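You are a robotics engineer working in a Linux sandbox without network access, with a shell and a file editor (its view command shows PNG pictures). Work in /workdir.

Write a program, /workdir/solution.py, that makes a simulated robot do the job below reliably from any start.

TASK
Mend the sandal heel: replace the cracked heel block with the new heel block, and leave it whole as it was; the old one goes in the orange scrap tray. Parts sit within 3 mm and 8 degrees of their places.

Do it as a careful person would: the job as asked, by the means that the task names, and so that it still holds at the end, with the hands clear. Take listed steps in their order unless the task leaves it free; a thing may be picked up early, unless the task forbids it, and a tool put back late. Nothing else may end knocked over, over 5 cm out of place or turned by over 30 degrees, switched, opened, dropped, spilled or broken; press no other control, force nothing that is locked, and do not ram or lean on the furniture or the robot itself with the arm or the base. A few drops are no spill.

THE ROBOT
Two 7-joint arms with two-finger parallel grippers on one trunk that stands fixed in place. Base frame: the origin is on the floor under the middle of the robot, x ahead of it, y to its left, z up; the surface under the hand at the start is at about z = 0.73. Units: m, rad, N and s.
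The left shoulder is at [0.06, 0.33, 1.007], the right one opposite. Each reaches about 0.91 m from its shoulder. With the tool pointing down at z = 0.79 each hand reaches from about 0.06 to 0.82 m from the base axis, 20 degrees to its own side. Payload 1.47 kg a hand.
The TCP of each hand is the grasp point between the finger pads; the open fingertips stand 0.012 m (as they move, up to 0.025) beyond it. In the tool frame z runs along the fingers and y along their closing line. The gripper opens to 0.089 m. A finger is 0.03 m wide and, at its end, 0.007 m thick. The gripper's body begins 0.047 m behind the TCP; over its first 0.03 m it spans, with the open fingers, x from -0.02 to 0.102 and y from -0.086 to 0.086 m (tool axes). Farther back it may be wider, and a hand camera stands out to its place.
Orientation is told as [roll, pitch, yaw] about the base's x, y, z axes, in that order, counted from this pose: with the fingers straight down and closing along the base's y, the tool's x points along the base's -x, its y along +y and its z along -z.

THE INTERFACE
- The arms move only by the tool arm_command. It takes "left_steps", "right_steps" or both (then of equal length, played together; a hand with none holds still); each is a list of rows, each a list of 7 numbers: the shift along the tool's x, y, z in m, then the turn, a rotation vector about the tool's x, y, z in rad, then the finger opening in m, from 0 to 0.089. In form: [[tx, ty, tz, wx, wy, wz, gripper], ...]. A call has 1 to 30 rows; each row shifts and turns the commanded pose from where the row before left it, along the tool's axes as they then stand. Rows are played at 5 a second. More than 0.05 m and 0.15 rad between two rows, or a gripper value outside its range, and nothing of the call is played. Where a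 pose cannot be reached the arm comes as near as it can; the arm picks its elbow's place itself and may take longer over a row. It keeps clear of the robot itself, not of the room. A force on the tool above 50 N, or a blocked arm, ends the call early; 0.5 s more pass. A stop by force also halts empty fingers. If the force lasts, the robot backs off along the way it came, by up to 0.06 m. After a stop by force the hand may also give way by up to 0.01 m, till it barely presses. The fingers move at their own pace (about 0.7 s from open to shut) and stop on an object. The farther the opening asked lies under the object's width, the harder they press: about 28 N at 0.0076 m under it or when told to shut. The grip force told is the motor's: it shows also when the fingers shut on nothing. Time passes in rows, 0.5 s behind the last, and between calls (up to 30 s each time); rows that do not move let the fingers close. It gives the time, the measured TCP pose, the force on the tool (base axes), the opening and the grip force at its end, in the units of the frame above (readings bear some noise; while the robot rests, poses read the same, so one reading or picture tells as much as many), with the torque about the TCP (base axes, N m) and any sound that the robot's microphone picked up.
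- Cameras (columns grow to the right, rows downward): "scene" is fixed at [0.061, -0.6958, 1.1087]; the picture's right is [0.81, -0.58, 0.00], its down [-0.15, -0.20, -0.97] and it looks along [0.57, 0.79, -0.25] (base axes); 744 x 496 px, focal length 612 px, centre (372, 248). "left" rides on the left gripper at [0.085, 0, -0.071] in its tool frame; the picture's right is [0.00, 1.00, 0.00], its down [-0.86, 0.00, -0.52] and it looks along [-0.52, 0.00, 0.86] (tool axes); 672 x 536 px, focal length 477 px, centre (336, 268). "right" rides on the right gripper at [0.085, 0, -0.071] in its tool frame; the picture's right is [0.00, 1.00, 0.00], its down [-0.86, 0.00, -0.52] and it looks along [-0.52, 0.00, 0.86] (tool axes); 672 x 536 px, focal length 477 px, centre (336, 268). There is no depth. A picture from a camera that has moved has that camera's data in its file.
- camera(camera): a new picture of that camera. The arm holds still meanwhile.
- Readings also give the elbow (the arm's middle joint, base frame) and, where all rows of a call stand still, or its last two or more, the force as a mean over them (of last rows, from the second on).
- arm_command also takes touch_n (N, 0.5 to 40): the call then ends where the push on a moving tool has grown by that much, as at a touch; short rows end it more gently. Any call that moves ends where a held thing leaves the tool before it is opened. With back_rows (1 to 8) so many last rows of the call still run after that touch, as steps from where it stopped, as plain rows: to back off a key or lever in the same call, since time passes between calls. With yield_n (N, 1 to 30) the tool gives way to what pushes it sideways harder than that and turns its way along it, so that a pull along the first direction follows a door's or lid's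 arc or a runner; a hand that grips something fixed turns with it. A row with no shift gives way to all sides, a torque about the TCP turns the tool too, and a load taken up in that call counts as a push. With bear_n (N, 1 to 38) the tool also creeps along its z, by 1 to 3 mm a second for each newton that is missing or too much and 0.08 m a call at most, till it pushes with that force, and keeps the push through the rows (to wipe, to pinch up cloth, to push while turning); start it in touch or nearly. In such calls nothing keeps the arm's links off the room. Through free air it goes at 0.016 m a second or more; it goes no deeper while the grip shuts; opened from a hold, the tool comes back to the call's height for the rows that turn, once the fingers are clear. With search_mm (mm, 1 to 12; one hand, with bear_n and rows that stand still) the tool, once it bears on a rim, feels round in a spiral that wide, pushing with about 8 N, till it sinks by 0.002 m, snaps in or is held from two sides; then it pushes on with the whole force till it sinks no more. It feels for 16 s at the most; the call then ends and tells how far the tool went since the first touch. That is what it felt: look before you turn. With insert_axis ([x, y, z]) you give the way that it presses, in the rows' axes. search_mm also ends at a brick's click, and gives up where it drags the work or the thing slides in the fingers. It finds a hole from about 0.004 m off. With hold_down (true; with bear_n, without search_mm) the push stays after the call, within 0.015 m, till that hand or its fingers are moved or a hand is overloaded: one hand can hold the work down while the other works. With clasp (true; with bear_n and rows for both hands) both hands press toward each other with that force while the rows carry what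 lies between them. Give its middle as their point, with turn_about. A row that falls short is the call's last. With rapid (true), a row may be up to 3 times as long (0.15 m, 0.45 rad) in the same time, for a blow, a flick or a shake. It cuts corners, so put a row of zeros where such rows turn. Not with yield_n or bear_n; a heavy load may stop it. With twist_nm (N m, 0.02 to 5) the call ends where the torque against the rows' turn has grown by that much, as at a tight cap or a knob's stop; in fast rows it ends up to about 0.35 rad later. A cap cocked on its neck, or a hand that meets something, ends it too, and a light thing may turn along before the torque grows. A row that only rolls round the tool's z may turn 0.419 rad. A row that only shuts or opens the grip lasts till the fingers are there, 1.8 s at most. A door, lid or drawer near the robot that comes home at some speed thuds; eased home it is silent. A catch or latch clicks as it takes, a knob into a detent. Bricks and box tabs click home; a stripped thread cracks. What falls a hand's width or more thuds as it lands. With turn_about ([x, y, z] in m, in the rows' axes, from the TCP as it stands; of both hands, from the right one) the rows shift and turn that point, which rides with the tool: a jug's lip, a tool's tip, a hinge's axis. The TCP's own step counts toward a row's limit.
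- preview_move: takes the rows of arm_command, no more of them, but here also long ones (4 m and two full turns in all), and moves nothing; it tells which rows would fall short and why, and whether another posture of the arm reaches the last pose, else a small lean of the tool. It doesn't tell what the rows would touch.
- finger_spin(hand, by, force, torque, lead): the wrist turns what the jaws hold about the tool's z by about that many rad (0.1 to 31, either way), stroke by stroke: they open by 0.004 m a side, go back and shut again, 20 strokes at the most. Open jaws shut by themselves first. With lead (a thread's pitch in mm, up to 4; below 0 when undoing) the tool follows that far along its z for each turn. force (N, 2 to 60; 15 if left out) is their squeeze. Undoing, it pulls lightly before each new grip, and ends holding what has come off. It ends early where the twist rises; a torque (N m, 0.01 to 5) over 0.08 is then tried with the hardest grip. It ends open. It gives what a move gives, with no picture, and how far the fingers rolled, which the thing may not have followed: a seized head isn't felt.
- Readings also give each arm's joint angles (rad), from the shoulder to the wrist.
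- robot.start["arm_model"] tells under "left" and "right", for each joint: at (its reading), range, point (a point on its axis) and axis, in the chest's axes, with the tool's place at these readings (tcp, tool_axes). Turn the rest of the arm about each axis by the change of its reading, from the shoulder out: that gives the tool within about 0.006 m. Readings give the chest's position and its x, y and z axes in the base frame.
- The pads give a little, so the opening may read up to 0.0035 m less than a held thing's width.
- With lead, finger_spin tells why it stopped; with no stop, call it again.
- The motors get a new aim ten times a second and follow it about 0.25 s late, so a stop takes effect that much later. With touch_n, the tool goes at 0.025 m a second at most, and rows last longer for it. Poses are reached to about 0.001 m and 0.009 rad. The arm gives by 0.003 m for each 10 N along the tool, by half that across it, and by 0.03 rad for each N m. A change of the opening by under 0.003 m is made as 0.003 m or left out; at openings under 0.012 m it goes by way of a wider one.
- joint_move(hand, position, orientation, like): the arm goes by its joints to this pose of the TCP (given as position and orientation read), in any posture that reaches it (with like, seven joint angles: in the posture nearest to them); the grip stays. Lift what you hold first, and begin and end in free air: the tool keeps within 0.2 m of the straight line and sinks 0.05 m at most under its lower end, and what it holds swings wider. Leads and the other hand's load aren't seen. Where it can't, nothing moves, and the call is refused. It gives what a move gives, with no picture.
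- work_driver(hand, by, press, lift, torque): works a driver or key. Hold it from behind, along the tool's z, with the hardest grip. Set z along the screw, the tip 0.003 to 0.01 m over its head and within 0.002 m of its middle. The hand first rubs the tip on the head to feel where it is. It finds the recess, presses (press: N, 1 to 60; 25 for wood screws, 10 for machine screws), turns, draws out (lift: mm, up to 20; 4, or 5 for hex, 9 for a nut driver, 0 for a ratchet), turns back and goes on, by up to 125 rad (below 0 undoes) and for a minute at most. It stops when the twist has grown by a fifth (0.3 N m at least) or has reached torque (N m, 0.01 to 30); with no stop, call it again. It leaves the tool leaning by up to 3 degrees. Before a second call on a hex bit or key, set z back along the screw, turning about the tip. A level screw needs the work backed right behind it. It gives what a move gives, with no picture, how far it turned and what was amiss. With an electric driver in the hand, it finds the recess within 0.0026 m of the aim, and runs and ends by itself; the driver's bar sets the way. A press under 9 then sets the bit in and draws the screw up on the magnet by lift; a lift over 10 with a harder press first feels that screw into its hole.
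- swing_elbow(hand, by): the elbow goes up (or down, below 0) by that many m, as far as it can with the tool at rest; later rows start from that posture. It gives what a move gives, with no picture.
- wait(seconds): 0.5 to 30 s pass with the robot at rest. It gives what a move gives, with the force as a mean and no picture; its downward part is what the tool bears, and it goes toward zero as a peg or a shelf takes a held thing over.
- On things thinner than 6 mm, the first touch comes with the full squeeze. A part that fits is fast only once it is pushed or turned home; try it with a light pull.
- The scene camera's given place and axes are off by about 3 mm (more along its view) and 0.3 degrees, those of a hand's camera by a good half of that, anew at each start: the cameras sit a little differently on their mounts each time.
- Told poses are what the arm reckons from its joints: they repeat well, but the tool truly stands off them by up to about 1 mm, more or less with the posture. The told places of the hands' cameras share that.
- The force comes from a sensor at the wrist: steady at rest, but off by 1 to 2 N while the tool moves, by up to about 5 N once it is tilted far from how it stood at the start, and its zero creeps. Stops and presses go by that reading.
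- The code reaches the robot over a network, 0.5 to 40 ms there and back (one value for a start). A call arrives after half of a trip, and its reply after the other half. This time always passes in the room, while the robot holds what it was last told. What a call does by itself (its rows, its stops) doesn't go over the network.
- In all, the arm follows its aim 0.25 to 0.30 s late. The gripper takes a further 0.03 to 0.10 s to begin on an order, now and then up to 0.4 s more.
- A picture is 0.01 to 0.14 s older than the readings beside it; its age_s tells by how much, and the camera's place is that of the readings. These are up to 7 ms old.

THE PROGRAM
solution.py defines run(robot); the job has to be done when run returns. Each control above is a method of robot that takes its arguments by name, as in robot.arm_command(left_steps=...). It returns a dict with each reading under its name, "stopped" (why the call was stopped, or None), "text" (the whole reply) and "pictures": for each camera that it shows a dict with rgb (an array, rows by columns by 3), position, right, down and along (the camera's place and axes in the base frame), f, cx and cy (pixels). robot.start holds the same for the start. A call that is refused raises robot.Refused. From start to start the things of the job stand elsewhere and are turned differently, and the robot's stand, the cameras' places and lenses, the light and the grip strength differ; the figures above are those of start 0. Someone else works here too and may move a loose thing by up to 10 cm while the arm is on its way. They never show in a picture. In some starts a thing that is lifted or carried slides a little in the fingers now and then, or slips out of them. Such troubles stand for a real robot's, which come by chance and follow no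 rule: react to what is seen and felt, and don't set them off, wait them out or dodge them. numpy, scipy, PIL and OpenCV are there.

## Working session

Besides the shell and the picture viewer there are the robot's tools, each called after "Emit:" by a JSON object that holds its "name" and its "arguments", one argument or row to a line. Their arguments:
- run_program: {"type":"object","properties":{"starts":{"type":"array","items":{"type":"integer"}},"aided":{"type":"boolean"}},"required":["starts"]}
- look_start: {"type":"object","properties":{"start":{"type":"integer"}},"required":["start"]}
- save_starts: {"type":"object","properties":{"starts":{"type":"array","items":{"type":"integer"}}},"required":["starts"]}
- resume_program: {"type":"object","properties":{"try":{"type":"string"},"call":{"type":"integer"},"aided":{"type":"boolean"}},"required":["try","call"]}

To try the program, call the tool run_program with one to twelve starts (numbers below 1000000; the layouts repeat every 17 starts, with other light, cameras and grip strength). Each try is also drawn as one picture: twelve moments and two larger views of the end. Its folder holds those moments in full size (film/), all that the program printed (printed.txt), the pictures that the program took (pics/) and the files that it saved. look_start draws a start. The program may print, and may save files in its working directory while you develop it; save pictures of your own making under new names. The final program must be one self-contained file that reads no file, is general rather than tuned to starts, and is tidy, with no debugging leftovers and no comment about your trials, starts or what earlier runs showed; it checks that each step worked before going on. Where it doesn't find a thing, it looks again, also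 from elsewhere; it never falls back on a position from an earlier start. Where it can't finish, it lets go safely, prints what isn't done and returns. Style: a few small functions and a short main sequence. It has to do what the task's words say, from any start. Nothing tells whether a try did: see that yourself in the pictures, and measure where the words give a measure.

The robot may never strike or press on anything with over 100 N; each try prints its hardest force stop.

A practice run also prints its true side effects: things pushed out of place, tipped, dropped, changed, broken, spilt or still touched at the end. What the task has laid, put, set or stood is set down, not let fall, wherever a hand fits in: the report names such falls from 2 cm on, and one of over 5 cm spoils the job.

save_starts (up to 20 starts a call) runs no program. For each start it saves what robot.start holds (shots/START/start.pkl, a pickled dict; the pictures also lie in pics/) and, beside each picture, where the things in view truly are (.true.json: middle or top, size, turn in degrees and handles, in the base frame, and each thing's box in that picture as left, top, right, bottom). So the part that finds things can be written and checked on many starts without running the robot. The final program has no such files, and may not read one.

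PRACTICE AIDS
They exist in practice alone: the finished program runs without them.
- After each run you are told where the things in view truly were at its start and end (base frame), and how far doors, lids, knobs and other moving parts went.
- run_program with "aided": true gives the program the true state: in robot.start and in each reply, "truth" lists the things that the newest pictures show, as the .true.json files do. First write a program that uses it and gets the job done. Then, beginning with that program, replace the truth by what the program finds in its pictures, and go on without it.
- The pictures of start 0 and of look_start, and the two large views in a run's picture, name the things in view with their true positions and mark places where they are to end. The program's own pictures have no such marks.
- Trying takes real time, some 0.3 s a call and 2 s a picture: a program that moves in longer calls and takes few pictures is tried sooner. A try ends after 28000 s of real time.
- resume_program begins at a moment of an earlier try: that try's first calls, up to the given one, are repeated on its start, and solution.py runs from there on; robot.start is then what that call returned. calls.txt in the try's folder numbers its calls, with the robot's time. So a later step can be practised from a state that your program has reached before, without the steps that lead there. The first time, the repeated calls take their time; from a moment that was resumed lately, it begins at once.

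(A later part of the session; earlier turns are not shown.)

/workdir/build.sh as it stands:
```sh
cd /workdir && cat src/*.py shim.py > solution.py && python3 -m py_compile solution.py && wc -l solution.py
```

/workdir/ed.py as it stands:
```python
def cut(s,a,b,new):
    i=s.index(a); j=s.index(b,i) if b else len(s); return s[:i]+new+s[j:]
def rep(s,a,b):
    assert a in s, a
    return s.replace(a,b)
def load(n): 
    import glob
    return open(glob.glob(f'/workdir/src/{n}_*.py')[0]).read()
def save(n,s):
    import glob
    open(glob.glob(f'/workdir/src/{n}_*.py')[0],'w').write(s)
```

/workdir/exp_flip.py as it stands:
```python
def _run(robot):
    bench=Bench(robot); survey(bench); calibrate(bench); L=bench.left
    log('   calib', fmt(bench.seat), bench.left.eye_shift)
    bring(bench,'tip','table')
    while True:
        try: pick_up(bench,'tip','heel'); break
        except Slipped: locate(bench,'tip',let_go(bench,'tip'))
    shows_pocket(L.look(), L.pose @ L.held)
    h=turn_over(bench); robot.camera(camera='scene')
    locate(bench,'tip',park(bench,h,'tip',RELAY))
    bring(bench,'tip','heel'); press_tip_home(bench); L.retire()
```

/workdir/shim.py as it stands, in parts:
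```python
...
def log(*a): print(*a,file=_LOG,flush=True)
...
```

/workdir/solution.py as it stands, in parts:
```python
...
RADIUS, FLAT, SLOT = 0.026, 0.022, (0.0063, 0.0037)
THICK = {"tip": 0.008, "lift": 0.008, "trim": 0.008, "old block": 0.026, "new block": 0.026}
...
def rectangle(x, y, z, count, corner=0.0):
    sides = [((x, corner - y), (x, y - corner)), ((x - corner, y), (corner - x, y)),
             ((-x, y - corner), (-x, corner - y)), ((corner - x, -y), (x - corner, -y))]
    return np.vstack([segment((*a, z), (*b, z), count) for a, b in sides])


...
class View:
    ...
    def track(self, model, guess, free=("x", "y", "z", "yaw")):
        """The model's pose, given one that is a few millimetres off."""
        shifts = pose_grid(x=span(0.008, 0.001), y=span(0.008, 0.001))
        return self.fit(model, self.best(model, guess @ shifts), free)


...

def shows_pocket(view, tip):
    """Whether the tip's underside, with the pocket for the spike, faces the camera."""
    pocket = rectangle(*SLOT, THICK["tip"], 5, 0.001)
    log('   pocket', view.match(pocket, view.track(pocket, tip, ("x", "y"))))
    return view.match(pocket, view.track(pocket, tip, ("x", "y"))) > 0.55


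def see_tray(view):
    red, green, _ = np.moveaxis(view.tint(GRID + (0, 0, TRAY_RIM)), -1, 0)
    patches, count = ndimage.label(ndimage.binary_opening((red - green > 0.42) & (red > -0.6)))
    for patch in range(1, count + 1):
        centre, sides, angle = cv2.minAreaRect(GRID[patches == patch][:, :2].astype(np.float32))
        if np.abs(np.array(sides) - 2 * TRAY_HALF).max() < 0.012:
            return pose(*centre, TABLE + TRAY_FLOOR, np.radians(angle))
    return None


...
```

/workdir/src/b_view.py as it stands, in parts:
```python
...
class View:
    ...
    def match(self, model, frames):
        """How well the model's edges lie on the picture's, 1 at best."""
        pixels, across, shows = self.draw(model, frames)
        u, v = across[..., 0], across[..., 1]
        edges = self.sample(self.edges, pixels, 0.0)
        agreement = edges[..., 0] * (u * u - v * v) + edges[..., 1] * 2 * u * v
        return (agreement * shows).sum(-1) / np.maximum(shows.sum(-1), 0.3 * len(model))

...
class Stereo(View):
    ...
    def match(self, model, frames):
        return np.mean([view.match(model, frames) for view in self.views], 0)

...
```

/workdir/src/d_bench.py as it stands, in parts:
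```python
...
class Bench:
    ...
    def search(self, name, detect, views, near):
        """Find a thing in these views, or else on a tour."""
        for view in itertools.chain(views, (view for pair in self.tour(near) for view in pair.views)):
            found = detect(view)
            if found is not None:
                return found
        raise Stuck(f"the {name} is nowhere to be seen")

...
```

```bash
cd /workdir && cat > ev.py <<'E'
import sys,re,glob
for f in sorted(glob.glob(f'runs/{sys.argv[1]}*/log.txt')):
    print('==',f)
    pat=sys.argv[2] if len(sys.argv)>2 else '^$'
    on=len(sys.argv)<=3
    for l in open(f):
        l=l.rstrip()
        if not on and re.search(sys.argv[3],l): on=True
        if on and (re.match(r'   [a-z]|SLIPPED|NOTE|\S*Stuck',l) and not l.startswith('   short') or re.search(pat,l)):
            print(re.sub(r'bring>| el \S+|\[\'(left|right) hand out of reach, approached as far as the arm can: row 1\'\]|>look>look|>go>travel|\[\'stopped.*','',l)[:175])
E
python3 ev.py 025 'turn_over'
```

```text
== runs/025_start19/log.txt
   calib [609.3 130.4 817.7 | -90.1 -0.0 0.0] [0.0019 0.0005 0.0016]
   seat 4 [609.5 130.6 818.1 | -90.1 -0.0 0.0] 0.8689293958892654
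   locate tip [449.8 208.9 729.5 | -89.9 -0.0 0.0] 0.9272452550492158
   grip tip left [10.0 0.0 24.8 | 0.0 -0.0 0.0] 0.015
   pick tip [449.7 209.8 729.2 | -90.0 -0.0 0.0] 0.9715100600799438
   pocket 0.26733748944110547
69 t108 L turn_over>move 5  [0.4497, 0.2005, 0.9308] [0.0, 0.0, 1.567] F [0.1, -0.1, 0.0] w 0.0501 j7 -1.206
70 t113 L turn_over>move 23  [0.4187, 0.0217, 1.0101] [1.572, 0.801, 3.135] F [0.0, 0.3, -0.3] w 0.0501 j7 -1.738
71 t114 L turn_over 0 {'hand': 'left', 'by': 0.3} [0.4189, 0.0219, 1.0099] [1.571, 0.803, 3.133] F [0.0, 0.1, -0.4] w 0.0501 j7 -1.738  
72 PIC left turn_over>look new [536,259,743]/115/0 trim[609,133,848]/-90/0 lift[609,133,856]/-90/0 tip[412,2,1003]/0/90 crac[609,133,831]/-90/0 last[610,43,804]/-90/0 scra[570
   held tip [0.0 0.0 -1.9 | -0.0 1.7 -0.0] 0.6166919135692863
73 t121 R turn_over>travel>move 30  [0.4047, -0.1869, 0.9999] [-1.201, 0.115, 3.056] F [-0.7, -0.2, -0.1] w 0.0661 j7 -0.789
74 t124 R turn_over>travel>move 11  [0.4076, -0.1006, 0.9996] [-1.592, -0.771, 3.127] F [-0.8, -0.2, -0.4] w 0.0661 j7 -0.211
75 t125 R turn_over>travel 0 {'hand': 'right', 'by': 0.3} [0.4074, -0.101, 0.9995] [-1.592, -0.77, 3.126] F [-0.8, -0.1, -0.2] w 0.0661 j7 -0.213  
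76 t126 R turn_over>grasp>move 4  [0.4091, -0.0408, 1.0003] [-1.592, -0.77, 3.128] F [-0.7, -0.1, -0.1] w 0.0661 j7 -0.216
77 t127 R turn_over>grasp>move 4 {'touch_n': 6} [0.4099, -0.0205, 1.0012] [-1.592, -0.77, 3.126] F [-0.9, -0.5, -0.3] w 0.0661 j7 -0.216
78 t128 R turn_over>grasp>settle>move 1  [0.4099, -0.0209, 1.0011] [-1.592, -0.77, 3.126] F [-0.7, -0.6, -0.2] w 0.0661 j7 -0.216
79 t129 R turn_over>grasp>grip 1  [0.4105, -0.0215, 1.0018] [-1.593, -0.77, 3.124] F [0.8, -1.5, 1.1] w 0.0479 j7 -0.216
80 t130 L turn_over>grip 1  [0.4196, 0.0223, 1.0104] [1.567, 0.803, 3.136] F [-0.1, 0.1, -0.4] w 0.0664 j7 -1.738
81 t131 L turn_over>move 3  [0.419, 0.1019, 1.0098] [1.567, 0.803, 3.138] F [0.0, -0.1, -0.4] w 0.0664 j7 -1.737
   locate tip [450.1 -1.9 728.4 | 0.0 -0.0 0.0] 0.9740466253246441
   grip tip left [10.0 0.0 24.8 | 180.0 -0.0 0.0] 0.015
   pick tip [449.2 -1.7 730.1 | -0.3 -0.0 0.0] 0.9543420436818913
   pocket 0.9183959723807453
109 t179 L mount>turn_over>move 5  [0.4577, -0.0015, 0.9292] [0.004, 0.002, -0.014] F [-0.1, 0.1, -0.5] w 0.0501 j7 -2.45
110 t186 L mount>turn_over>move 29  [0.4186, 0.0227, 1.0102] [1.572, 0.799, 3.138] F [0.2, 0.1, -0.4] w 0.0501 j7 -1.738
111 t186 L mount>turn_over 0 {'hand': 'left', 'by': 0.3} [0.4187, 0.0224, 1.0101] [1.571, 0.801, 3.137] F [0.2, 0.1, -0.5] w 0.0501 j7 -1.74  
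112 PIC left mount>turn_over>look new [536,259,743]/115/0 trim[609,133,848]/-90/0 lift[609,133,856]/-90/0 tip[427,2,1019]/180/90 crac[609,133,831]/-90/0 last[610,43,804]/-90/0
   held tip [-0.3 -0.4 -0.0 | -0.0 0.3 0.0] 0.7629325327610981
113 t194 R mount>turn_over>travel>move 30  [0.4192, -0.1782, 1.0146] [-1.211, 0.049, 3.054] F [-0.9, -0.1, -0.2] w 0.0664 j7 -0.691
114 t196 R mount>turn_over>travel>move 10  [0.4262, -0.0977, 1.0193] [-1.569, -0.77, 3.128] F [-1.0, 0.0, -0.3] w 0.0664 j7 -0.136
115 t197 R mount>turn_over>travel 0 {'hand': 'right', 'by': 0.3} [0.4262, -0.098, 1.0194] [-1.569, -0.768, 3.126] F [-1.1, -0.1, -0.1] w 0.0664 j7 -0.138  
116 t199 R mount>turn_over>grasp>move 5  [0.4262, -0.0379, 1.019] [-1.569, -0.768, 3.128] F [-1.2, -0.2, -0.5] w 0.0664 j7 -0.145
117 t200 R mount>turn_over>grasp>move 5 {'touch_n': 6} [0.4268, -0.0177, 1.0188] [-1.569, -0.768, 3.128] F [-0.7, 0.2, -0.3] w 0.0664 j7 -0.147
118 t201 R mount>turn_over>grasp>settle>move 1  [0.4271, -0.0182, 1.0188] [-1.569, -0.768, 3.126] F [-0.9, 0.1, -0.3] w 0.0664 j7 -0.147
119 t202 R mount>turn_over>grasp>settle>move 1  [0.4261, -0.0184, 1.019] [-1.569, -0.768, 3.126] F [-0.9, 0.0, -0.5] w 0.0664 j7 -0.147
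120 t202 R mount>turn_over>grasp>settle>move 1  [0.4266, -0.0197, 1.019] [-1.569, -0.768, 3.126] F [-0.9, -0.1, -0.3] w 0.0664 j7 -0.147
121 t203 R mount>turn_over>grasp>grip 1  [0.4267, -0.0197, 1.019] [-1.569, -0.768, 3.126] F [-0.8, -0.6, -0.1] w 0.0479 j7 -0.147
122 t205 L mount>turn_over>grip 1  [0.4187, 0.0225, 1.0101] [1.571, 0.801, 3.137] F [0.2, 0.2, -0.2] w 0.0661 j7 -1.74
123 t206 L mount>turn_over>move 3  [0.4196, 0.1025, 1.0101] [1.569, 0.801, 3.138] F [0.3, 0.0, -0.3] w 0.0661 j7 -1.735
   locate tip [447.6 6.4 735.0 | -0.1 -0.0 0.0] 0.7287307852975485
   grip tip left [10.0 0.0 24.8 | 180.0 -0.0 0.0] 0.015
   pick tip [449.6 -0.9 728.9 | -0.3 -0.0 0.0] 0.9478049751929972
   pocket 0.42709114260331704
   seat 3 [609.2 131.0 817.3 | -90.1 -0.0 0.0] 0.7600641890543833
   held tip [0.0 -0.2 -0.7 | -0.0 0.5 -0.0] 0.7260652077686043
   sits tip [0.6 -0.1 1.8 | -0.2 -0.0 0.0] 0.9495769627435313
   top 0.0
```

View /workdir/runs/025_start19/film.png

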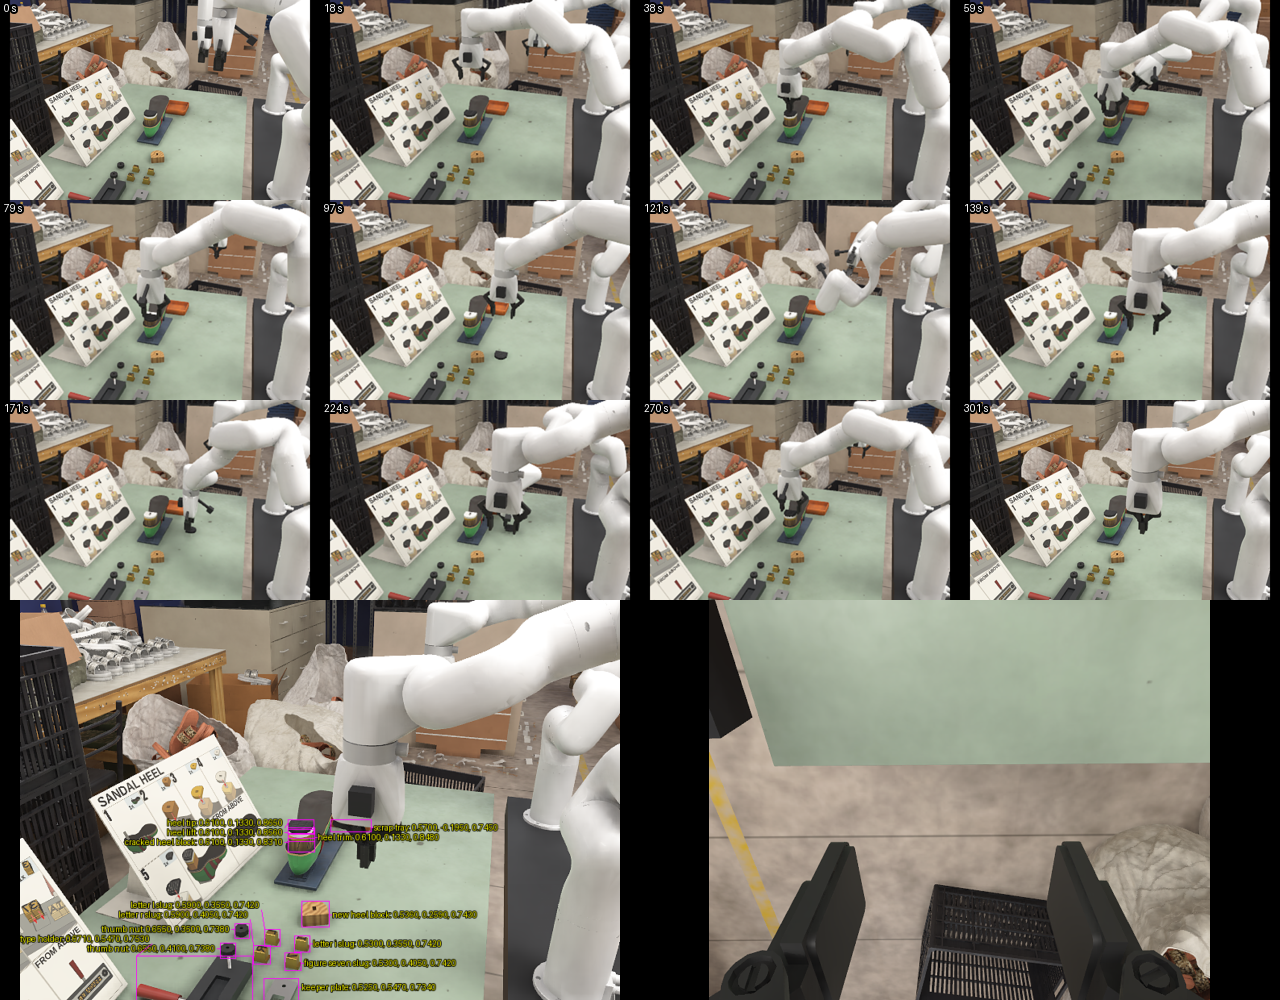

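```bash
cd /workdir && grep -h "   pocket" runs/*/log.txt | awk '{printf "%.2f ", $2}'; python3 - <<'E'
from ed import *
s=load('b')
s=cut(s,"def shows_pocket","def see_tray",'''def shows_pocket(view, tip):
    """Whether the tip's underside faces the camera. Only the pocket's long sides count: they cross the tread's ribs."""
    pocket = rectangle(*SLOT, THICK["tip"], 5, 0.001)
    log('   pocket', view.match(pocket[pocket[:, 1, 0] != 0], view.track(pocket, tip, ("x", "y"))), view.match(pocket, view.track(pocket, tip, ("x", "y"))))
    return view.match(pocket[pocket[:, 1, 0] != 0], view.track(pocket, tip, ("x", "y"))) > 0.55


''')
save('b',s)
E
cat src/*.py shim.py exp_flip.py > solution.py
```

```text
0.20 0.25 0.25 0.26 0.34 0.34 0.29 0.28 0.26 0.22 0.27 0.92 0.43 
```

Emit:
{"name": "run_program", "arguments": {
  "starts": [105,113,26],
  "aided": true
}}

```text
start 105: the program ran to its end; ended at 312 s after 183 calls; force stops 0; side effects: none; picture: runs/026_start105/film.png
truly, at the start (base frame, m): new heel block middle [0.398, 0.127, 0.743], turned 169.0 degrees; heel trim middle [0.66, 0.082, 0.848], turned -90.0 degrees; heel lift middle [0.66, 0.082, 0.856], turned -90.0 degrees; heel tip middle [0.66, 0.082, 0.865], turned -90.0 degrees; cracked heel block middle [0.66, 0.082, 0.831], turned -90.0 degrees; orange scrap tray top [0.62, -0.245, 0.734], turned -90.0 degrees; letter i slug middle [0.58, 0.305, 0.742], turned -90.0 degrees; figure seven slug middle [0.58, 0.355, 0.742], turned -90.0 degrees; lasted sandal middle [0.66, -0.008, 0.804], turned -90.0 degrees; letter l slug middle [0.64, 0.305, 0.742], turned -90.0 degrees; letter r slug middle [0.64, 0.355, 0.742], turned -90.0 degrees
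truly, at the end (base frame, m): new heel block middle [0.398, 0.127, 0.743], turned 169.0 degrees; heel trim middle [0.66, 0.083, 0.848], turned -90.0 degrees; heel lift middle [0.66, 0.083, 0.856], turned -90.0 degrees; heel tip middle [0.66, 0.083, 0.865], turned -89.0 degrees; cracked heel block middle [0.66, 0.083, 0.831], turned -90.0 degrees; figure seven slug middle [0.58, 0.355, 0.742], turned -90.0 degrees; keeper plate middle [0.575, 0.497, 0.734], turned -90.0 degrees; letter i slug middle [0.58, 0.305, 0.742], turned -90.0 degrees; letter r slug middle [0.64, 0.355, 0.742], turned -90.0 degrees; letter l slug middle [0.64, 0.305, 0.742], turned -90.0 degrees; type holder middle [0.721, 0.497, 0.753], turned -90.0 degrees; thumb nut middle [0.705, 0.36, 0.738], turned 180.0 degrees; thumb nut middle [0.705, 0.3, 0.738], turned 180.0 degrees

start 113: the program ran to its end; ended at 321 s after 181 calls; force stops 0; side effects: none; picture: runs/026_start113/film.png
truly, at the start (base frame, m): new heel block middle [0.467, 0.077, 0.743], turned -134.0 degrees; heel trim middle [0.61, 0.132, 0.848], turned -90.0 degrees; heel lift middle [0.61, 0.132, 0.856], turned -90.0 degrees; heel tip middle [0.61, 0.132, 0.865], turned -90.0 degrees; cracked heel block middle [0.61, 0.132, 0.831], turned -90.0 degrees; orange scrap tray top [0.57, -0.195, 0.734], turned -90.0 degrees; lasted sandal middle [0.61, 0.042, 0.804], turned -90.0 degrees; scrap tray middle [0.57, -0.195, 0.745], turned -90.0 degrees
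truly, at the end (base frame, m): new heel block middle [0.467, 0.077, 0.743], turned -134.0 degrees; heel trim middle [0.61, 0.133, 0.848], turned -90.0 degrees; heel lift middle [0.61, 0.133, 0.856], turned -90.0 degrees; heel tip middle [0.61, 0.133, 0.865], turned -89.0 degrees; cracked heel block middle [0.61, 0.133, 0.831], turned -90.0 degrees; figure seven slug middle [0.53, 0.405, 0.742], turned -90.0 degrees; letter i slug middle [0.53, 0.355, 0.742], turned -90.0 degrees; keeper plate middle [0.525, 0.547, 0.734], turned -90.0 degrees; letter r slug middle [0.59, 0.405, 0.742], turned -90.0 degrees; letter l slug middle [0.59, 0.355, 0.742], turned -90.0 degrees; thumb nut middle [0.655, 0.41, 0.738], turned 180.0 degrees; type holder middle [0.671, 0.547, 0.753], turned -90.0 degrees; thumb nut middle [0.655, 0.35, 0.738], turned 180.0 degrees; scrap tray middle [0.57, -0.195, 0.745], turned -90.0 degrees

start 26: the program ran to its end; ended at 304 s after 184 calls; force stops 0; side effects: none; picture: runs/026_start26/film.png
truly, at the start (base frame, m): new heel block middle [0.687, 0.283, 0.743], turned -101.0 degrees; heel trim middle [0.71, 0.182, 0.848], turned -90.0 degrees; heel lift middle [0.71, 0.182, 0.856], turned -90.0 degrees; heel tip middle [0.71, 0.182, 0.865], turned -90.0 degrees; cracked heel block middle [0.71, 0.182, 0.831], turned -90.0 degrees; orange scrap tray top [0.67, -0.145, 0.734], turned -90.0 degrees; lasted sandal middle [0.71, 0.092, 0.804], turned -90.0 degrees; scrap tray middle [0.67, -0.145, 0.745], turned -90.0 degrees
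truly, at the end (base frame, m): new heel block middle [0.687, 0.283, 0.743], turned -101.0 degrees; heel trim middle [0.71, 0.183, 0.848], turned -90.0 degrees; heel lift middle [0.71, 0.183, 0.856], turned -90.0 degrees; heel tip middle [0.71, 0.183, 0.865], turned -89.0 degrees; cracked heel block middle [0.71, 0.183, 0.831], turned -90.0 degrees; letter i slug middle [0.63, 0.405, 0.742], turned -90.0 degrees; figure seven slug middle [0.63, 0.455, 0.742], turned -90.0 degrees; letter l slug middle [0.69, 0.405, 0.742], turned -90.0 degrees; letter r slug middle [0.69, 0.455, 0.742], turned -90.0 degrees; keeper plate middle [0.625, 0.597, 0.734], turned -90.0 degrees; thumb nut middle [0.755, 0.4, 0.738], turned 180.0 degrees; thumb nut middle [0.755, 0.46, 0.738], turned 180.0 degrees
```

```bash
cd /workdir && python3 ev.py 026 | grep -v "locate\|seat\|calib"
```

```text
== runs/026_start105/log.txt
   grip tip left [10.0 0.0 24.8 | 0.0 -0.0 0.0] 0.015
   pick tip [499.5 162.7 729.7 | -90.0 -0.0 0.0] 0.970921720645089
   pocket -0.1393633310986931 0.27269867157759237
   held tip [0.8 -0.1 -0.5 | -0.0 0.1 -0.0] 0.6770887298355468
   grip tip left [10.0 0.0 24.8 | 0.0 -0.0 0.0] 0.015
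   pick tip [448.6 -0.9 730.1 | -0.1 -0.0 0.0] 0.987709813142114
   pocket 0.9817742632558437 0.9512868723608552
   held tip [0.6 -0.1 -0.1 | 0.0 -0.4 0.0] 0.8979574183614586
   grip tip left [10.0 0.0 24.8 | 0.0 -0.0 0.0] 0.015
   pick tip [449.0 -0.2 729.7 | -0.2 -0.0 0.0] 0.9743470667131345
   pocket -0.08133674009586431 0.30829624174230646
   held tip [0.8 -0.2 0.6 | 0.0 -0.6 0.0] 0.6005472076669026
   sits tip [-0.6 0.6 1.2 | 0.3 -0.0 0.0] 0.9717343305641526
   top 9.999999999998899e-05
== runs/026_start113/log.txt
   grip tip left [10.0 0.0 24.8 | 0.0 -0.0 0.0] 0.015
   pick tip [449.4 209.7 729.7 | -89.9 -0.0 0.0] 0.9746025910531783
   pocket -0.07660091790626099 0.3109190125134337
   held tip [1.3 -0.2 0.0 | -0.0 -0.3 0.0] 0.7219287105830557
   grip tip left [7.9 0.0 26.7 | 0.0 -11.5 0.0] 0.015
   pick tip [439.5 -21.5 730.6 | 0.0 -0.0 0.0] 0.9840522606093998
   pocket 0.9634453163153218 0.9396912243488048
   held tip [-0.0 -0.1 0.4 | 0.0 -0.4 0.0] 0.8819995200158923
   grip tip left [10.0 0.0 24.8 | 180.0 -0.0 0.0] 0.015
   pick tip [439.4 -20.0 729.9 | 0.7 -0.0 0.0] 0.9540926526942277
   pocket -0.14680081313829912 0.24969273502274486
   held tip [0.5 0.0 -1.5 | 0.0 1.1 0.0] 0.7187371646894843
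   sits tip [-0.5 0.4 1.6 | 0.4 -0.0 0.0] 0.9649473581468028
   top 0.0
== runs/026_start26/log.txt
   grip tip left [10.0 0.0 24.8 | 0.0 -0.0 0.0] 0.015
   pick tip [549.7 259.4 730.9 | -90.0 -0.0 0.0] 0.9666387036729696
   pocket -0.16026718530391232 0.27212233213081444
   held tip [0.8 -0.0 0.1 | -0.0 0.4 0.0] 0.7467734031472864
   grip tip left [10.0 0.0 24.8 | 0.0 -0.0 0.0] 0.015
   pick tip [452.0 -0.5 731.8 | -0.5 -0.0 0.0] 0.9879918131672708
   pocket 0.9774497513622691 0.9282130122251278
   held tip [-0.4 -0.0 0.5 | 0.0 0.0 -0.0] 0.8502826354677605
   grip tip left [10.0 0.0 24.8 | 0.0 -0.0 0.0] 0.015
   pick tip [451.3 0.8 730.6 | -0.5 -0.0 0.0] 0.975940847526137
   pocket -0.11833442308418152 0.24416327164744422
   held tip [-0.1 -0.0 -0.2 | -0.0 1.0 -0.0] 0.6213739369799134
   sits tip [-0.0 0.3 1.3 | 0.2 -0.0 0.0] 0.9674955035123732
   top -0.000300000000000078
```

```bash
cd /workdir && python3 - <<'E'
from ed import *
s=load('b')
s=rep(s,''', view.match(pocket, view.track(pocket, tip, ("x", "y"))))''',')')
s=rep(s,'''("x", "y"))) > 0.55''','''("x", "y"))) > 0.45''')
save('b',s)
E
./build.sh; rm -rf src_v26; cp -r src src_v26
```

```text
1081 solution.py
```

Emit:
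{"name": "run_program", "arguments": {
  "starts": [100,101,102,104,107,109,110,111,114,115,116,118],
  "aided": true
}}

```text
start 100: the program ran to its end; ended at 424 s after 293 calls; force stops 0; side effects: none; picture: runs/027_start100/film.png
truly, at the start (base frame, m): new heel block middle [0.592, 0.219, 0.743], turned -90.0 degrees; heel trim middle [0.61, 0.132, 0.848], turned -90.0 degrees; heel lift middle [0.61, 0.132, 0.856], turned -90.0 degrees; heel tip middle [0.61, 0.132, 0.865], turned -90.0 degrees; cracked heel block middle [0.61, 0.132, 0.831], turned -90.0 degrees; orange scrap tray top [0.57, -0.195, 0.734], turned -90.0 degrees; lasted sandal middle [0.61, 0.042, 0.804], turned -90.0 degrees; letter i slug middle [0.53, 0.355, 0.742], turned -90.0 degrees
truly, at the end (base frame, m): new heel block middle [0.61, 0.133, 0.831], turned -90.0 degrees; heel trim middle [0.61, 0.133, 0.848], turned -90.0 degrees; heel lift middle [0.611, 0.133, 0.856], turned -90.0 degrees; heel tip middle [0.61, 0.133, 0.865], turned -89.0 degrees; cracked heel block middle [0.567, -0.196, 0.747], turned 0.0 degrees; figure seven slug middle [0.53, 0.405, 0.742], turned -90.0 degrees; letter i slug middle [0.53, 0.355, 0.742], turned -90.0 degrees; keeper plate middle [0.525, 0.547, 0.734], turned -90.0 degrees; letter r slug middle [0.59, 0.405, 0.742], turned -90.0 degrees; letter l slug middle [0.59, 0.355, 0.742], turned -90.0 degrees; thumb nut middle [0.655, 0.41, 0.738], turned 180.0 degrees; type holder middle [0.671, 0.547, 0.753], turned -90.0 degrees; thumb nut middle [0.655, 0.35, 0.738], turned 180.0 degrees; scrap tray middle [0.57, -0.195, 0.745], turned -90.0 degrees

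start 101: the program ran to its end; ended at 402 s after 287 calls; force stops 0; side effects: none; picture: runs/027_start101/film.png
truly, at the start (base frame, m): new heel block middle [0.65, 0.316, 0.743], turned -62.0 degrees; heel trim middle [0.71, 0.183, 0.848], turned -90.0 degrees; heel lift middle [0.71, 0.183, 0.856], turned -90.0 degrees; heel tip middle [0.71, 0.183, 0.865], turned -90.0 degrees; cracked heel block middle [0.71, 0.182, 0.831], turned -90.0 degrees; orange scrap tray top [0.67, -0.145, 0.734], turned -90.0 degrees
truly, at the end (base frame, m): new heel block middle [0.71, 0.183, 0.831], turned -90.0 degrees; heel trim middle [0.71, 0.183, 0.848], turned -90.0 degrees; heel lift middle [0.71, 0.183, 0.856], turned -90.0 degrees; heel tip middle [0.71, 0.183, 0.865], turned -89.0 degrees; cracked heel block middle [0.67, -0.145, 0.747], turned 0.0 degrees; letter i slug middle [0.63, 0.405, 0.742], turned -90.0 degrees; figure seven slug middle [0.63, 0.455, 0.742], turned -90.0 degrees; letter l slug middle [0.69, 0.405, 0.742], turned -90.0 degrees; letter r slug middle [0.69, 0.455, 0.742], turned -90.0 degrees; keeper plate middle [0.625, 0.597, 0.734], turned -90.0 degrees; thumb nut middle [0.755, 0.4, 0.738], turned -180.0 degrees; thumb nut middle [0.755, 0.46, 0.738], turned -180.0 degrees

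start 102: the program ran to its end; ended at 437 s after 313 calls; force stops 0; side effects: none; picture: runs/027_start102/film.png
truly, at the start (base frame, m): new heel block middle [0.738, -0.175, 0.743], turned -158.0 degrees; heel trim middle [0.61, 0.083, 0.848], turned -90.0 degrees; heel lift middle [0.61, 0.083, 0.856], turned -90.0 degrees; heel tip middle [0.61, 0.083, 0.865], turned -90.0 degrees; cracked heel block middle [0.61, 0.082, 0.831], turned -90.0 degrees; orange scrap tray top [0.57, -0.245, 0.734], turned -90.0 degrees; letter i slug middle [0.53, 0.305, 0.742], turned -90.0 degrees; figure seven slug middle [0.53, 0.355, 0.742], turned -90.0 degrees; letter l slug middle [0.59, 0.305, 0.742], turned -90.0 degrees; letter r slug middle [0.59, 0.355, 0.742], turned -90.0 degrees; lasted sandal middle [0.61, -0.008, 0.804], turned -90.0 degrees; thumb nut middle [0.655, 0.3, 0.738], turned -180.0 degrees; thumb nut middle [0.655, 0.36, 0.738], turned -180.0 degrees; keeper plate middle [0.525, 0.497, 0.734], turned -90.0 degrees; heeling cradle middle [0.61, -0.005, 0.777], turned -90.0 degrees; scrap tray middle [0.57, -0.245, 0.745], turned -90.0 degrees
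truly, at the end (base frame, m): new heel block middle [0.61, 0.083, 0.831], turned -90.0 degrees; heel trim middle [0.61, 0.083, 0.848], turned -90.0 degrees; heel lift middle [0.61, 0.083, 0.856], turned -90.0 degrees; heel tip middle [0.61, 0.083, 0.865], turned -89.0 degrees; cracked heel block middle [0.567, -0.248, 0.747], turned 0.0 degrees; orange scrap tray top [0.57, -0.245, 0.734], turned -90.0 degrees; figure seven slug middle [0.53, 0.355, 0.742], turned -90.0 degrees; keeper plate middle [0.525, 0.497, 0.734], turned -90.0 degrees; letter i slug middle [0.53, 0.305, 0.742], turned -90.0 degrees; letter r slug middle [0.59, 0.355, 0.742], turned -90.0 degrees; letter l slug middle [0.59, 0.305, 0.742], turned -90.0 degrees; type holder middle [0.671, 0.497, 0.753], turned -90.0 degrees; scrap tray middle [0.57, -0.245, 0.745], turned -90.0 degrees; letter a slug middle [0.53, 0.64, 0.742], turned -90.0 degrees; thumb nut middle [0.655, 0.36, 0.738], turned -180.0 degrees; thumb nut middle [0.655, 0.3, 0.738], turned -180.0 degrees

start 104: the program ran to its end; ended at 416 s after 308 calls; force stops 0; side effects: none; picture: runs/027_start104/film.png
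truly, at the start (base frame, m): new heel block middle [0.537, 0.259, 0.743], turned 115.0 degrees; heel trim middle [0.61, 0.132, 0.848], turned -90.0 degrees; heel lift middle [0.61, 0.132, 0.856], turned -90.0 degrees; heel tip middle [0.61, 0.132, 0.865], turned -90.0 degrees; cracked heel block middle [0.61, 0.132, 0.831], turned -90.0 degrees; orange scrap tray top [0.57, -0.195, 0.734], turned -90.0 degrees; letter i slug middle [0.53, 0.355, 0.742], turned -90.0 degrees; figure seven slug middle [0.53, 0.405, 0.742], turned -90.0 degrees; letter l slug middle [0.59, 0.355, 0.742], turned -90.0 degrees; lasted sandal middle [0.61, 0.042, 0.804], turned -90.0 degrees; letter r slug middle [0.59, 0.405, 0.742], turned -90.0 degrees
truly, at the end (base frame, m): new heel block middle [0.611, 0.133, 0.831], turned -90.0 degrees; heel trim middle [0.61, 0.133, 0.848], turned -90.0 degrees; heel lift middle [0.61, 0.133, 0.856], turned -90.0 degrees; heel tip middle [0.61, 0.133, 0.865], turned -89.0 degrees; figure seven slug middle [0.53, 0.405, 0.742], turned -90.0 degrees; letter i slug middle [0.53, 0.355, 0.742], turned -90.0 degrees; keeper plate middle [0.525, 0.547, 0.734], turned -90.0 degrees; letter r slug middle [0.59, 0.405, 0.742], turned -90.0 degrees; letter l slug middle [0.59, 0.355, 0.742], turned -90.0 degrees; thumb nut middle [0.655, 0.41, 0.738], turned 180.0 degrees; type holder middle [0.671, 0.547, 0.753], turned -90.0 degrees; thumb nut middle [0.655, 0.35, 0.738], turned 180.0 degrees; scrap tray middle [0.57, -0.195, 0.745], turned -90.0 degrees

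start 107: the program ran to its end; ended at 494 s after 338 calls; force stops 0; side effects: none; picture: runs/027_start107/film.png
truly, at the start (base frame, m): new heel block middle [0.712, 0.158, 0.743], turned 101.0 degrees; heel trim middle [0.61, 0.132, 0.848], turned -90.0 degrees; heel lift middle [0.61, 0.132, 0.856], turned -90.0 degrees; heel tip middle [0.61, 0.132, 0.865], turned -90.0 degrees; cracked heel block middle [0.61, 0.132, 0.831], turned -90.0 degrees; orange scrap tray top [0.57, -0.195, 0.734], turned -90.0 degrees; lasted sandal middle [0.61, 0.042, 0.804], turned -90.0 degrees; letter i slug middle [0.53, 0.355, 0.742], turned -90.0 degrees; figure seven slug middle [0.53, 0.405, 0.742], turned -90.0 degrees; letter l slug middle [0.59, 0.355, 0.742], turned -90.0 degrees; scrap tray middle [0.57, -0.195, 0.745], turned -90.0 degrees; letter r slug middle [0.59, 0.405, 0.742], turned -90.0 degrees; heeling cradle middle [0.61, 0.045, 0.777], turned -90.0 degrees
truly, at the end (base frame, m): new heel block middle [0.61, 0.133, 0.831], turned -90.0 degrees; heel trim middle [0.61, 0.133, 0.848], turned -90.0 degrees; heel lift middle [0.611, 0.133, 0.856], turned -90.0 degrees; heel tip middle [0.611, 0.133, 0.865], turned -88.0 degrees; cracked heel block middle [0.569, -0.196, 0.747], turned 0.0 degrees; figure seven slug middle [0.53, 0.405, 0.742], turned -90.0 degrees; letter i slug middle [0.53, 0.355, 0.742], turned -90.0 degrees; keeper plate middle [0.525, 0.547, 0.734], turned -90.0 degrees; letter r slug middle [0.59, 0.405, 0.742], turned -90.0 degrees; letter l slug middle [0.59, 0.355, 0.742], turned -90.0 degrees; thumb nut middle [0.655, 0.41, 0.738], turned 180.0 degrees; type holder middle [0.671, 0.547,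 0.753], turned -90.0 degrees; thumb nut middle [0.655, 0.35, 0.738], turned 180.0 degrees; scrap tray middle [0.57, -0.195, 0.745], turned -90.0 degrees

start 109: the program ran to its end; ended at 385 s after 276 calls; force stops 0; side effects: none; picture: runs/027_start109/film.png
truly, at the start (base frame, m): new heel block middle [0.587, 0.244, 0.743], turned 75.0 degrees; heel trim middle [0.61, 0.132, 0.848], turned -90.0 degrees; heel lift middle [0.61, 0.132, 0.856], turned -90.0 degrees; heel tip middle [0.61, 0.132, 0.865], turned -90.0 degrees; cracked heel block middle [0.61, 0.132, 0.831], turned -90.0 degrees; orange scrap tray top [0.57, -0.195, 0.734], turned -90.0 degrees; letter i slug middle [0.53, 0.355, 0.742], turned -90.0 degrees; figure seven slug middle [0.53, 0.405, 0.742], turned -90.0 degrees; letter l slug middle [0.59, 0.355, 0.742], turned -90.0 degrees; lasted sandal middle [0.61, 0.042, 0.804], turned -90.0 degrees; letter r slug middle [0.59, 0.405, 0.742], turned -90.0 degrees; thumb nut middle [0.655, 0.35, 0.738], turned 180.0 degrees
truly, at the end (base frame, m): new heel block middle [0.61, 0.133, 0.831], turned -90.0 degrees; heel trim middle [0.61, 0.133, 0.848], turned -90.0 degrees; heel lift middle [0.61, 0.132, 0.856], turned -90.0 degrees; heel tip middle [0.61, 0.133, 0.865], turned -89.0 degrees; cracked heel block middle [0.568, -0.197, 0.747], turned 0.0 degrees; figure seven slug middle [0.53, 0.405, 0.742], turned -90.0 degrees; letter i slug middle [0.53, 0.355, 0.742], turned -90.0 degrees; keeper plate middle [0.525, 0.547, 0.734], turned -90.0 degrees; letter r slug middle [0.59, 0.405, 0.742], turned -90.0 degrees; letter l slug middle [0.59, 0.355, 0.742], turned -90.0 degrees; thumb nut middle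 [0.655, 0.41, 0.738], turned 180.0 degrees; type holder middle [0.671, 0.547, 0.753], turned -90.0 degrees; thumb nut middle [0.655, 0.35, 0.738], turned 180.0 degrees; scrap tray middle [0.57, -0.195, 0.745], turned -90.0 degrees

start 110: the program ran to its end; ended at 375 s after 271 calls; force stops 0; side effects: none; picture: runs/027_start110/film.png
truly, at the start (base frame, m): new heel block middle [0.461, 0.21, 0.743], turned 139.0 degrees; heel trim middle [0.61, 0.133, 0.848], turned -90.0 degrees; heel lift middle [0.61, 0.133, 0.856], turned -90.0 degrees; heel tip middle [0.61, 0.133, 0.865], turned -90.0 degrees; cracked heel block middle [0.61, 0.132, 0.831], turned -90.0 degrees; orange scrap tray top [0.57, -0.195, 0.734], turned -90.0 degrees; lasted sandal middle [0.61, 0.042, 0.804], turned -90.0 degrees; scrap tray middle [0.57, -0.195, 0.745], turned -90.0 degrees; heeling cradle middle [0.61, 0.045, 0.777], turned -90.0 degrees; letter i slug middle [0.53, 0.355, 0.742], turned -90.0 degrees; figure seven slug middle [0.53, 0.405, 0.742], turned -90.0 degrees; letter l slug middle [0.59, 0.355, 0.742], turned -90.0 degrees; letter r slug middle [0.59, 0.405, 0.742], turned -90.0 degrees; thumb nut middle [0.655, 0.35, 0.738], turned -180.0 degrees
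truly, at the end (base frame, m): new heel block middle [0.61, 0.133, 0.831], turned -90.0 degrees; heel trim middle [0.61, 0.133, 0.848], turned -90.0 degrees; heel lift middle [0.61, 0.133, 0.856], turned -90.0 degrees; heel tip middle [0.61, 0.133, 0.865], turned -90.0 degrees; cracked heel block middle [0.569, -0.195, 0.747], turned 0.0 degrees; orange scrap tray top [0.57, -0.195, 0.734], turned -90.0 degrees; figure seven slug middle [0.53, 0.405, 0.742], turned -90.0 degrees; letter i slug middle [0.53, 0.355, 0.742], turned -90.0 degrees; keeper plate middle [0.525, 0.547, 0.734], turned -90.0 degrees; letter r slug middle [0.59, 0.405, 0.742], turned -90.0 degrees; letter l slug middle [0.59, 0.355, 0.742], turned -90.0 degrees; thumb nut middle [0.655, 0.41, 0.738], turned -180.0 degrees; type holder middle [0.671, 0.547, 0.753], turned -90.0 degrees; thumb nut middle [0.655, 0.35, 0.738], turned -180.0 degrees; scrap tray middle [0.57, -0.195, 0.745], turned -90.0 degrees

start 111: the program ran to its end; ended at 387 s after 272 calls; force stops 0; side effects: none; picture: runs/027_start111/film.png
truly, at the start (base frame, m): new heel block middle [0.687, 0.283, 0.743], turned -101.0 degrees; heel trim middle [0.71, 0.182, 0.848], turned -90.0 degrees; heel lift middle [0.71, 0.182, 0.856], turned -90.0 degrees; heel tip middle [0.71, 0.182, 0.865], turned -90.0 degrees; cracked heel block middle [0.71, 0.182, 0.831], turned -90.0 degrees; orange scrap tray top [0.67, -0.145, 0.734], turned -90.0 degrees
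truly, at the end (base frame, m): new heel block middle [0.71, 0.183, 0.831], turned -90.0 degrees; heel trim middle [0.71, 0.183, 0.848], turned -90.0 degrees; heel lift middle [0.71, 0.182, 0.856], turned -90.0 degrees; heel tip middle [0.71, 0.183, 0.865], turned -89.0 degrees; cracked heel block middle [0.668, -0.146, 0.747], turned 0.0 degrees; letter i slug middle [0.63, 0.405, 0.742], turned -90.0 degrees; figure seven slug middle [0.63, 0.455, 0.742], turned -90.0 degrees; letter l slug middle [0.69, 0.405, 0.742], turned -90.0 degrees; letter r slug middle [0.69, 0.455, 0.742], turned -90.0 degrees; keeper plate middle [0.625, 0.597, 0.734], turned -90.0 degrees; thumb nut middle [0.755, 0.4, 0.738], turned 180.0 degrees; thumb nut middle [0.755, 0.46, 0.738], turned 180.0 degrees

start 114: the program ran to its end; ended at 374 s after 273 calls; force stops 0; side effects: none; picture: runs/027_start114/film.png
truly, at the start (base frame, m): new heel block middle [0.475, 0.172, 0.743], turned 63.0 degrees; heel trim middle [0.66, 0.182, 0.848], turned -90.0 degrees; heel lift middle [0.66, 0.182, 0.856], turned -90.0 degrees; heel tip middle [0.66, 0.182, 0.865], turned -90.0 degrees; cracked heel block middle [0.66, 0.182, 0.831], turned -90.0 degrees; orange scrap tray top [0.62, -0.145, 0.734], turned -90.0 degrees; lasted sandal middle [0.66, 0.092, 0.804], turned -90.0 degrees; letter i slug middle [0.58, 0.405, 0.742], turned -90.0 degrees; figure seven slug middle [0.58, 0.455, 0.742], turned -90.0 degrees
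truly, at the end (base frame, m): new heel block middle [0.661, 0.182, 0.831], turned -90.0 degrees; heel trim middle [0.661, 0.182, 0.848], turned -90.0 degrees; heel lift middle [0.661, 0.182, 0.856], turned -90.0 degrees; heel tip middle [0.66, 0.183, 0.865], turned -88.0 degrees; cracked heel block middle [0.62, -0.146, 0.747], turned 0.0 degrees; letter i slug middle [0.58, 0.405, 0.742], turned -90.0 degrees; figure seven slug middle [0.58, 0.455, 0.742], turned -90.0 degrees; letter l slug middle [0.64, 0.405, 0.742], turned -90.0 degrees; letter r slug middle [0.64, 0.455, 0.742], turned -90.0 degrees; keeper plate middle [0.575, 0.597, 0.734], turned -90.0 degrees; thumb nut middle [0.705, 0.4, 0.738], turned 180.0 degrees; thumb nut middle [0.705, 0.46, 0.738], turned 180.0 degrees; type holder middle [0.721, 0.597, 0.753], turned -90.0 degrees; scrap tray middle [0.62, -0.145, 0.745], turned -90.0 degrees

start 115: the program ran to its end; ended at 447 s after 318 calls; force stops 0; side effects: none; picture: runs/027_start115/film.png
truly, at the start (base frame, m): new heel block middle [0.486, 0.186, 0.743], turned 141.0 degrees; heel trim middle [0.66, 0.182, 0.848], turned -90.0 degrees; heel lift middle [0.66, 0.182, 0.856], turned -90.0 degrees; heel tip middle [0.66, 0.182, 0.865], turned -90.0 degrees; cracked heel block middle [0.66, 0.182, 0.831], turned -90.0 degrees; orange scrap tray top [0.62, -0.145, 0.734], turned -90.0 degrees; scrap tray middle [0.62, -0.145, 0.745], turned -90.0 degrees; lasted sandal middle [0.66, 0.092, 0.804], turned -90.0 degrees
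truly, at the end (base frame, m): new heel block middle [0.66, 0.183, 0.831], turned -90.0 degrees; heel trim middle [0.661, 0.182, 0.848], turned -90.0 degrees; heel lift middle [0.66, 0.183, 0.856], turned -90.0 degrees; heel tip middle [0.66, 0.183, 0.865], turned -89.0 degrees; cracked heel block middle [0.618, -0.147, 0.747], turned -1.0 degrees; orange scrap tray top [0.62, -0.145, 0.734], turned -90.0 degrees; letter i slug middle [0.58, 0.405, 0.742], turned -90.0 degrees; figure seven slug middle [0.58, 0.455, 0.742], turned -90.0 degrees; letter l slug middle [0.64, 0.405, 0.742], turned -90.0 degrees; letter r slug middle [0.64, 0.455, 0.742], turned -90.0 degrees; keeper plate middle [0.575, 0.597, 0.734], turned -90.0 degrees; thumb nut middle [0.705, 0.4, 0.738], turned 180.0 degrees; thumb nut middle [0.705, 0.46, 0.738], turned 180.0 degrees; type holder middle [0.721, 0.597, 0.753], turned -90.0 degrees; scrap tray middle [0.62, -0.145, 0.745], turned -90.0 degrees; letter a slug middle [0.58, 0.74, 0.742], turned -90.0 degrees

start 116: the program ran to its end; ended at 104 s after 62 calls; force stops 0; side effects: none; picture: runs/027_start116/film.png
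truly, at the start (base frame, m): new heel block middle [0.497, 0.208, 0.743], turned -99.0 degrees; heel trim middle [0.61, 0.232, 0.848], turned -90.0 degrees; heel lift middle [0.61, 0.232, 0.856], turned -90.0 degrees; heel tip middle [0.61, 0.232, 0.865], turned -90.0 degrees; cracked heel block middle [0.61, 0.232, 0.831], turned -90.0 degrees; orange scrap tray top [0.57, -0.095, 0.734], turned -90.0 degrees; lasted sandal middle [0.61, 0.142, 0.804], turned -90.0 degrees; scrap tray middle [0.57, -0.095, 0.745], turned -90.0 degrees; heeling cradle middle [0.61, 0.145, 0.777], turned -90.0 degrees; letter i slug middle [0.53, 0.455, 0.742], turned -90.0 degrees
truly, at the end (base frame, m): new heel block middle [0.497, 0.208, 0.743], turned -99.0 degrees; heel trim middle [0.61, 0.233, 0.848], turned -90.0 degrees; heel lift middle [0.61, 0.233, 0.856], turned -90.0 degrees; heel tip middle [0.602, 0.28, 0.743], turned 178.0 degrees; cracked heel block middle [0.61, 0.233, 0.831], turned -90.0 degrees; letter i slug middle [0.53, 0.455, 0.742], turned -90.0 degrees; figure seven slug middle [0.53, 0.505, 0.742], turned -90.0 degrees; letter l slug middle [0.59, 0.455, 0.742], turned -90.0 degrees; letter r slug middle [0.59, 0.505, 0.742], turned -90.0 degrees; thumb nut middle [0.655, 0.45, 0.738], turned 180.0 degrees; keeper plate middle [0.525, 0.647, 0.734], turned -90.0 degrees; thumb nut middle [0.655, 0.51, 0.738], turned 180.0 degrees; lasted sandal middle [0.61, 0.143, 0.804], turned -90.0 degrees; type holder middle [0.671, 0.647, 0.753], turned -90.0 degrees; heeling cradle middle [0.61, 0.145, 0.777], turned -90.0 degrees; scrap tray middle [0.57, -0.095, 0.745], turned -90.0 degrees
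Stopped: there is no room to take the tip. Not done: tip to the table, lift to the table, trim to the table, old block to the tray, new block to the heel, trim to the heel, lift to the heel, tip to the heel, tip pressed home.

start 118: the program ran to its end; ended at 443 s after 324 calls; force stops 0; side effects: none; picture: runs/027_start118/film.png
truly, at the start (base frame, m): new heel block middle [0.651, 0.316, 0.743], turned -62.0 degrees; heel trim middle [0.71, 0.182, 0.848], turned -90.0 degrees; heel lift middle [0.71, 0.182, 0.856], turned -90.0 degrees; heel tip middle [0.71, 0.182, 0.865], turned -90.0 degrees; cracked heel block middle [0.71, 0.182, 0.831], turned -90.0 degrees; orange scrap tray top [0.67, -0.145, 0.734], turned -90.0 degrees
truly, at the end (base frame, m): new heel block middle [0.71, 0.183, 0.831], turned -89.0 degrees; heel trim middle [0.71, 0.182, 0.848], turned -89.0 degrees; heel lift middle [0.71, 0.182, 0.856], turned -89.0 degrees; heel tip middle [0.71, 0.183, 0.865], turned -88.0 degrees; cracked heel block middle [0.67, -0.148, 0.747], turned 0.0 degrees; letter i slug middle [0.63, 0.405, 0.742], turned -90.0 degrees; figure seven slug middle [0.63, 0.455, 0.742], turned -90.0 degrees; letter l slug middle [0.69, 0.405, 0.742], turned -90.0 degrees; letter r slug middle [0.69, 0.455, 0.742], turned -90.0 degrees; keeper plate middle [0.625, 0.597, 0.734], turned -90.0 degrees; thumb nut middle [0.755, 0.4, 0.738], turned 180.0 degrees; thumb nut middle [0.755, 0.46, 0.738], turned 180.0 degrees
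```

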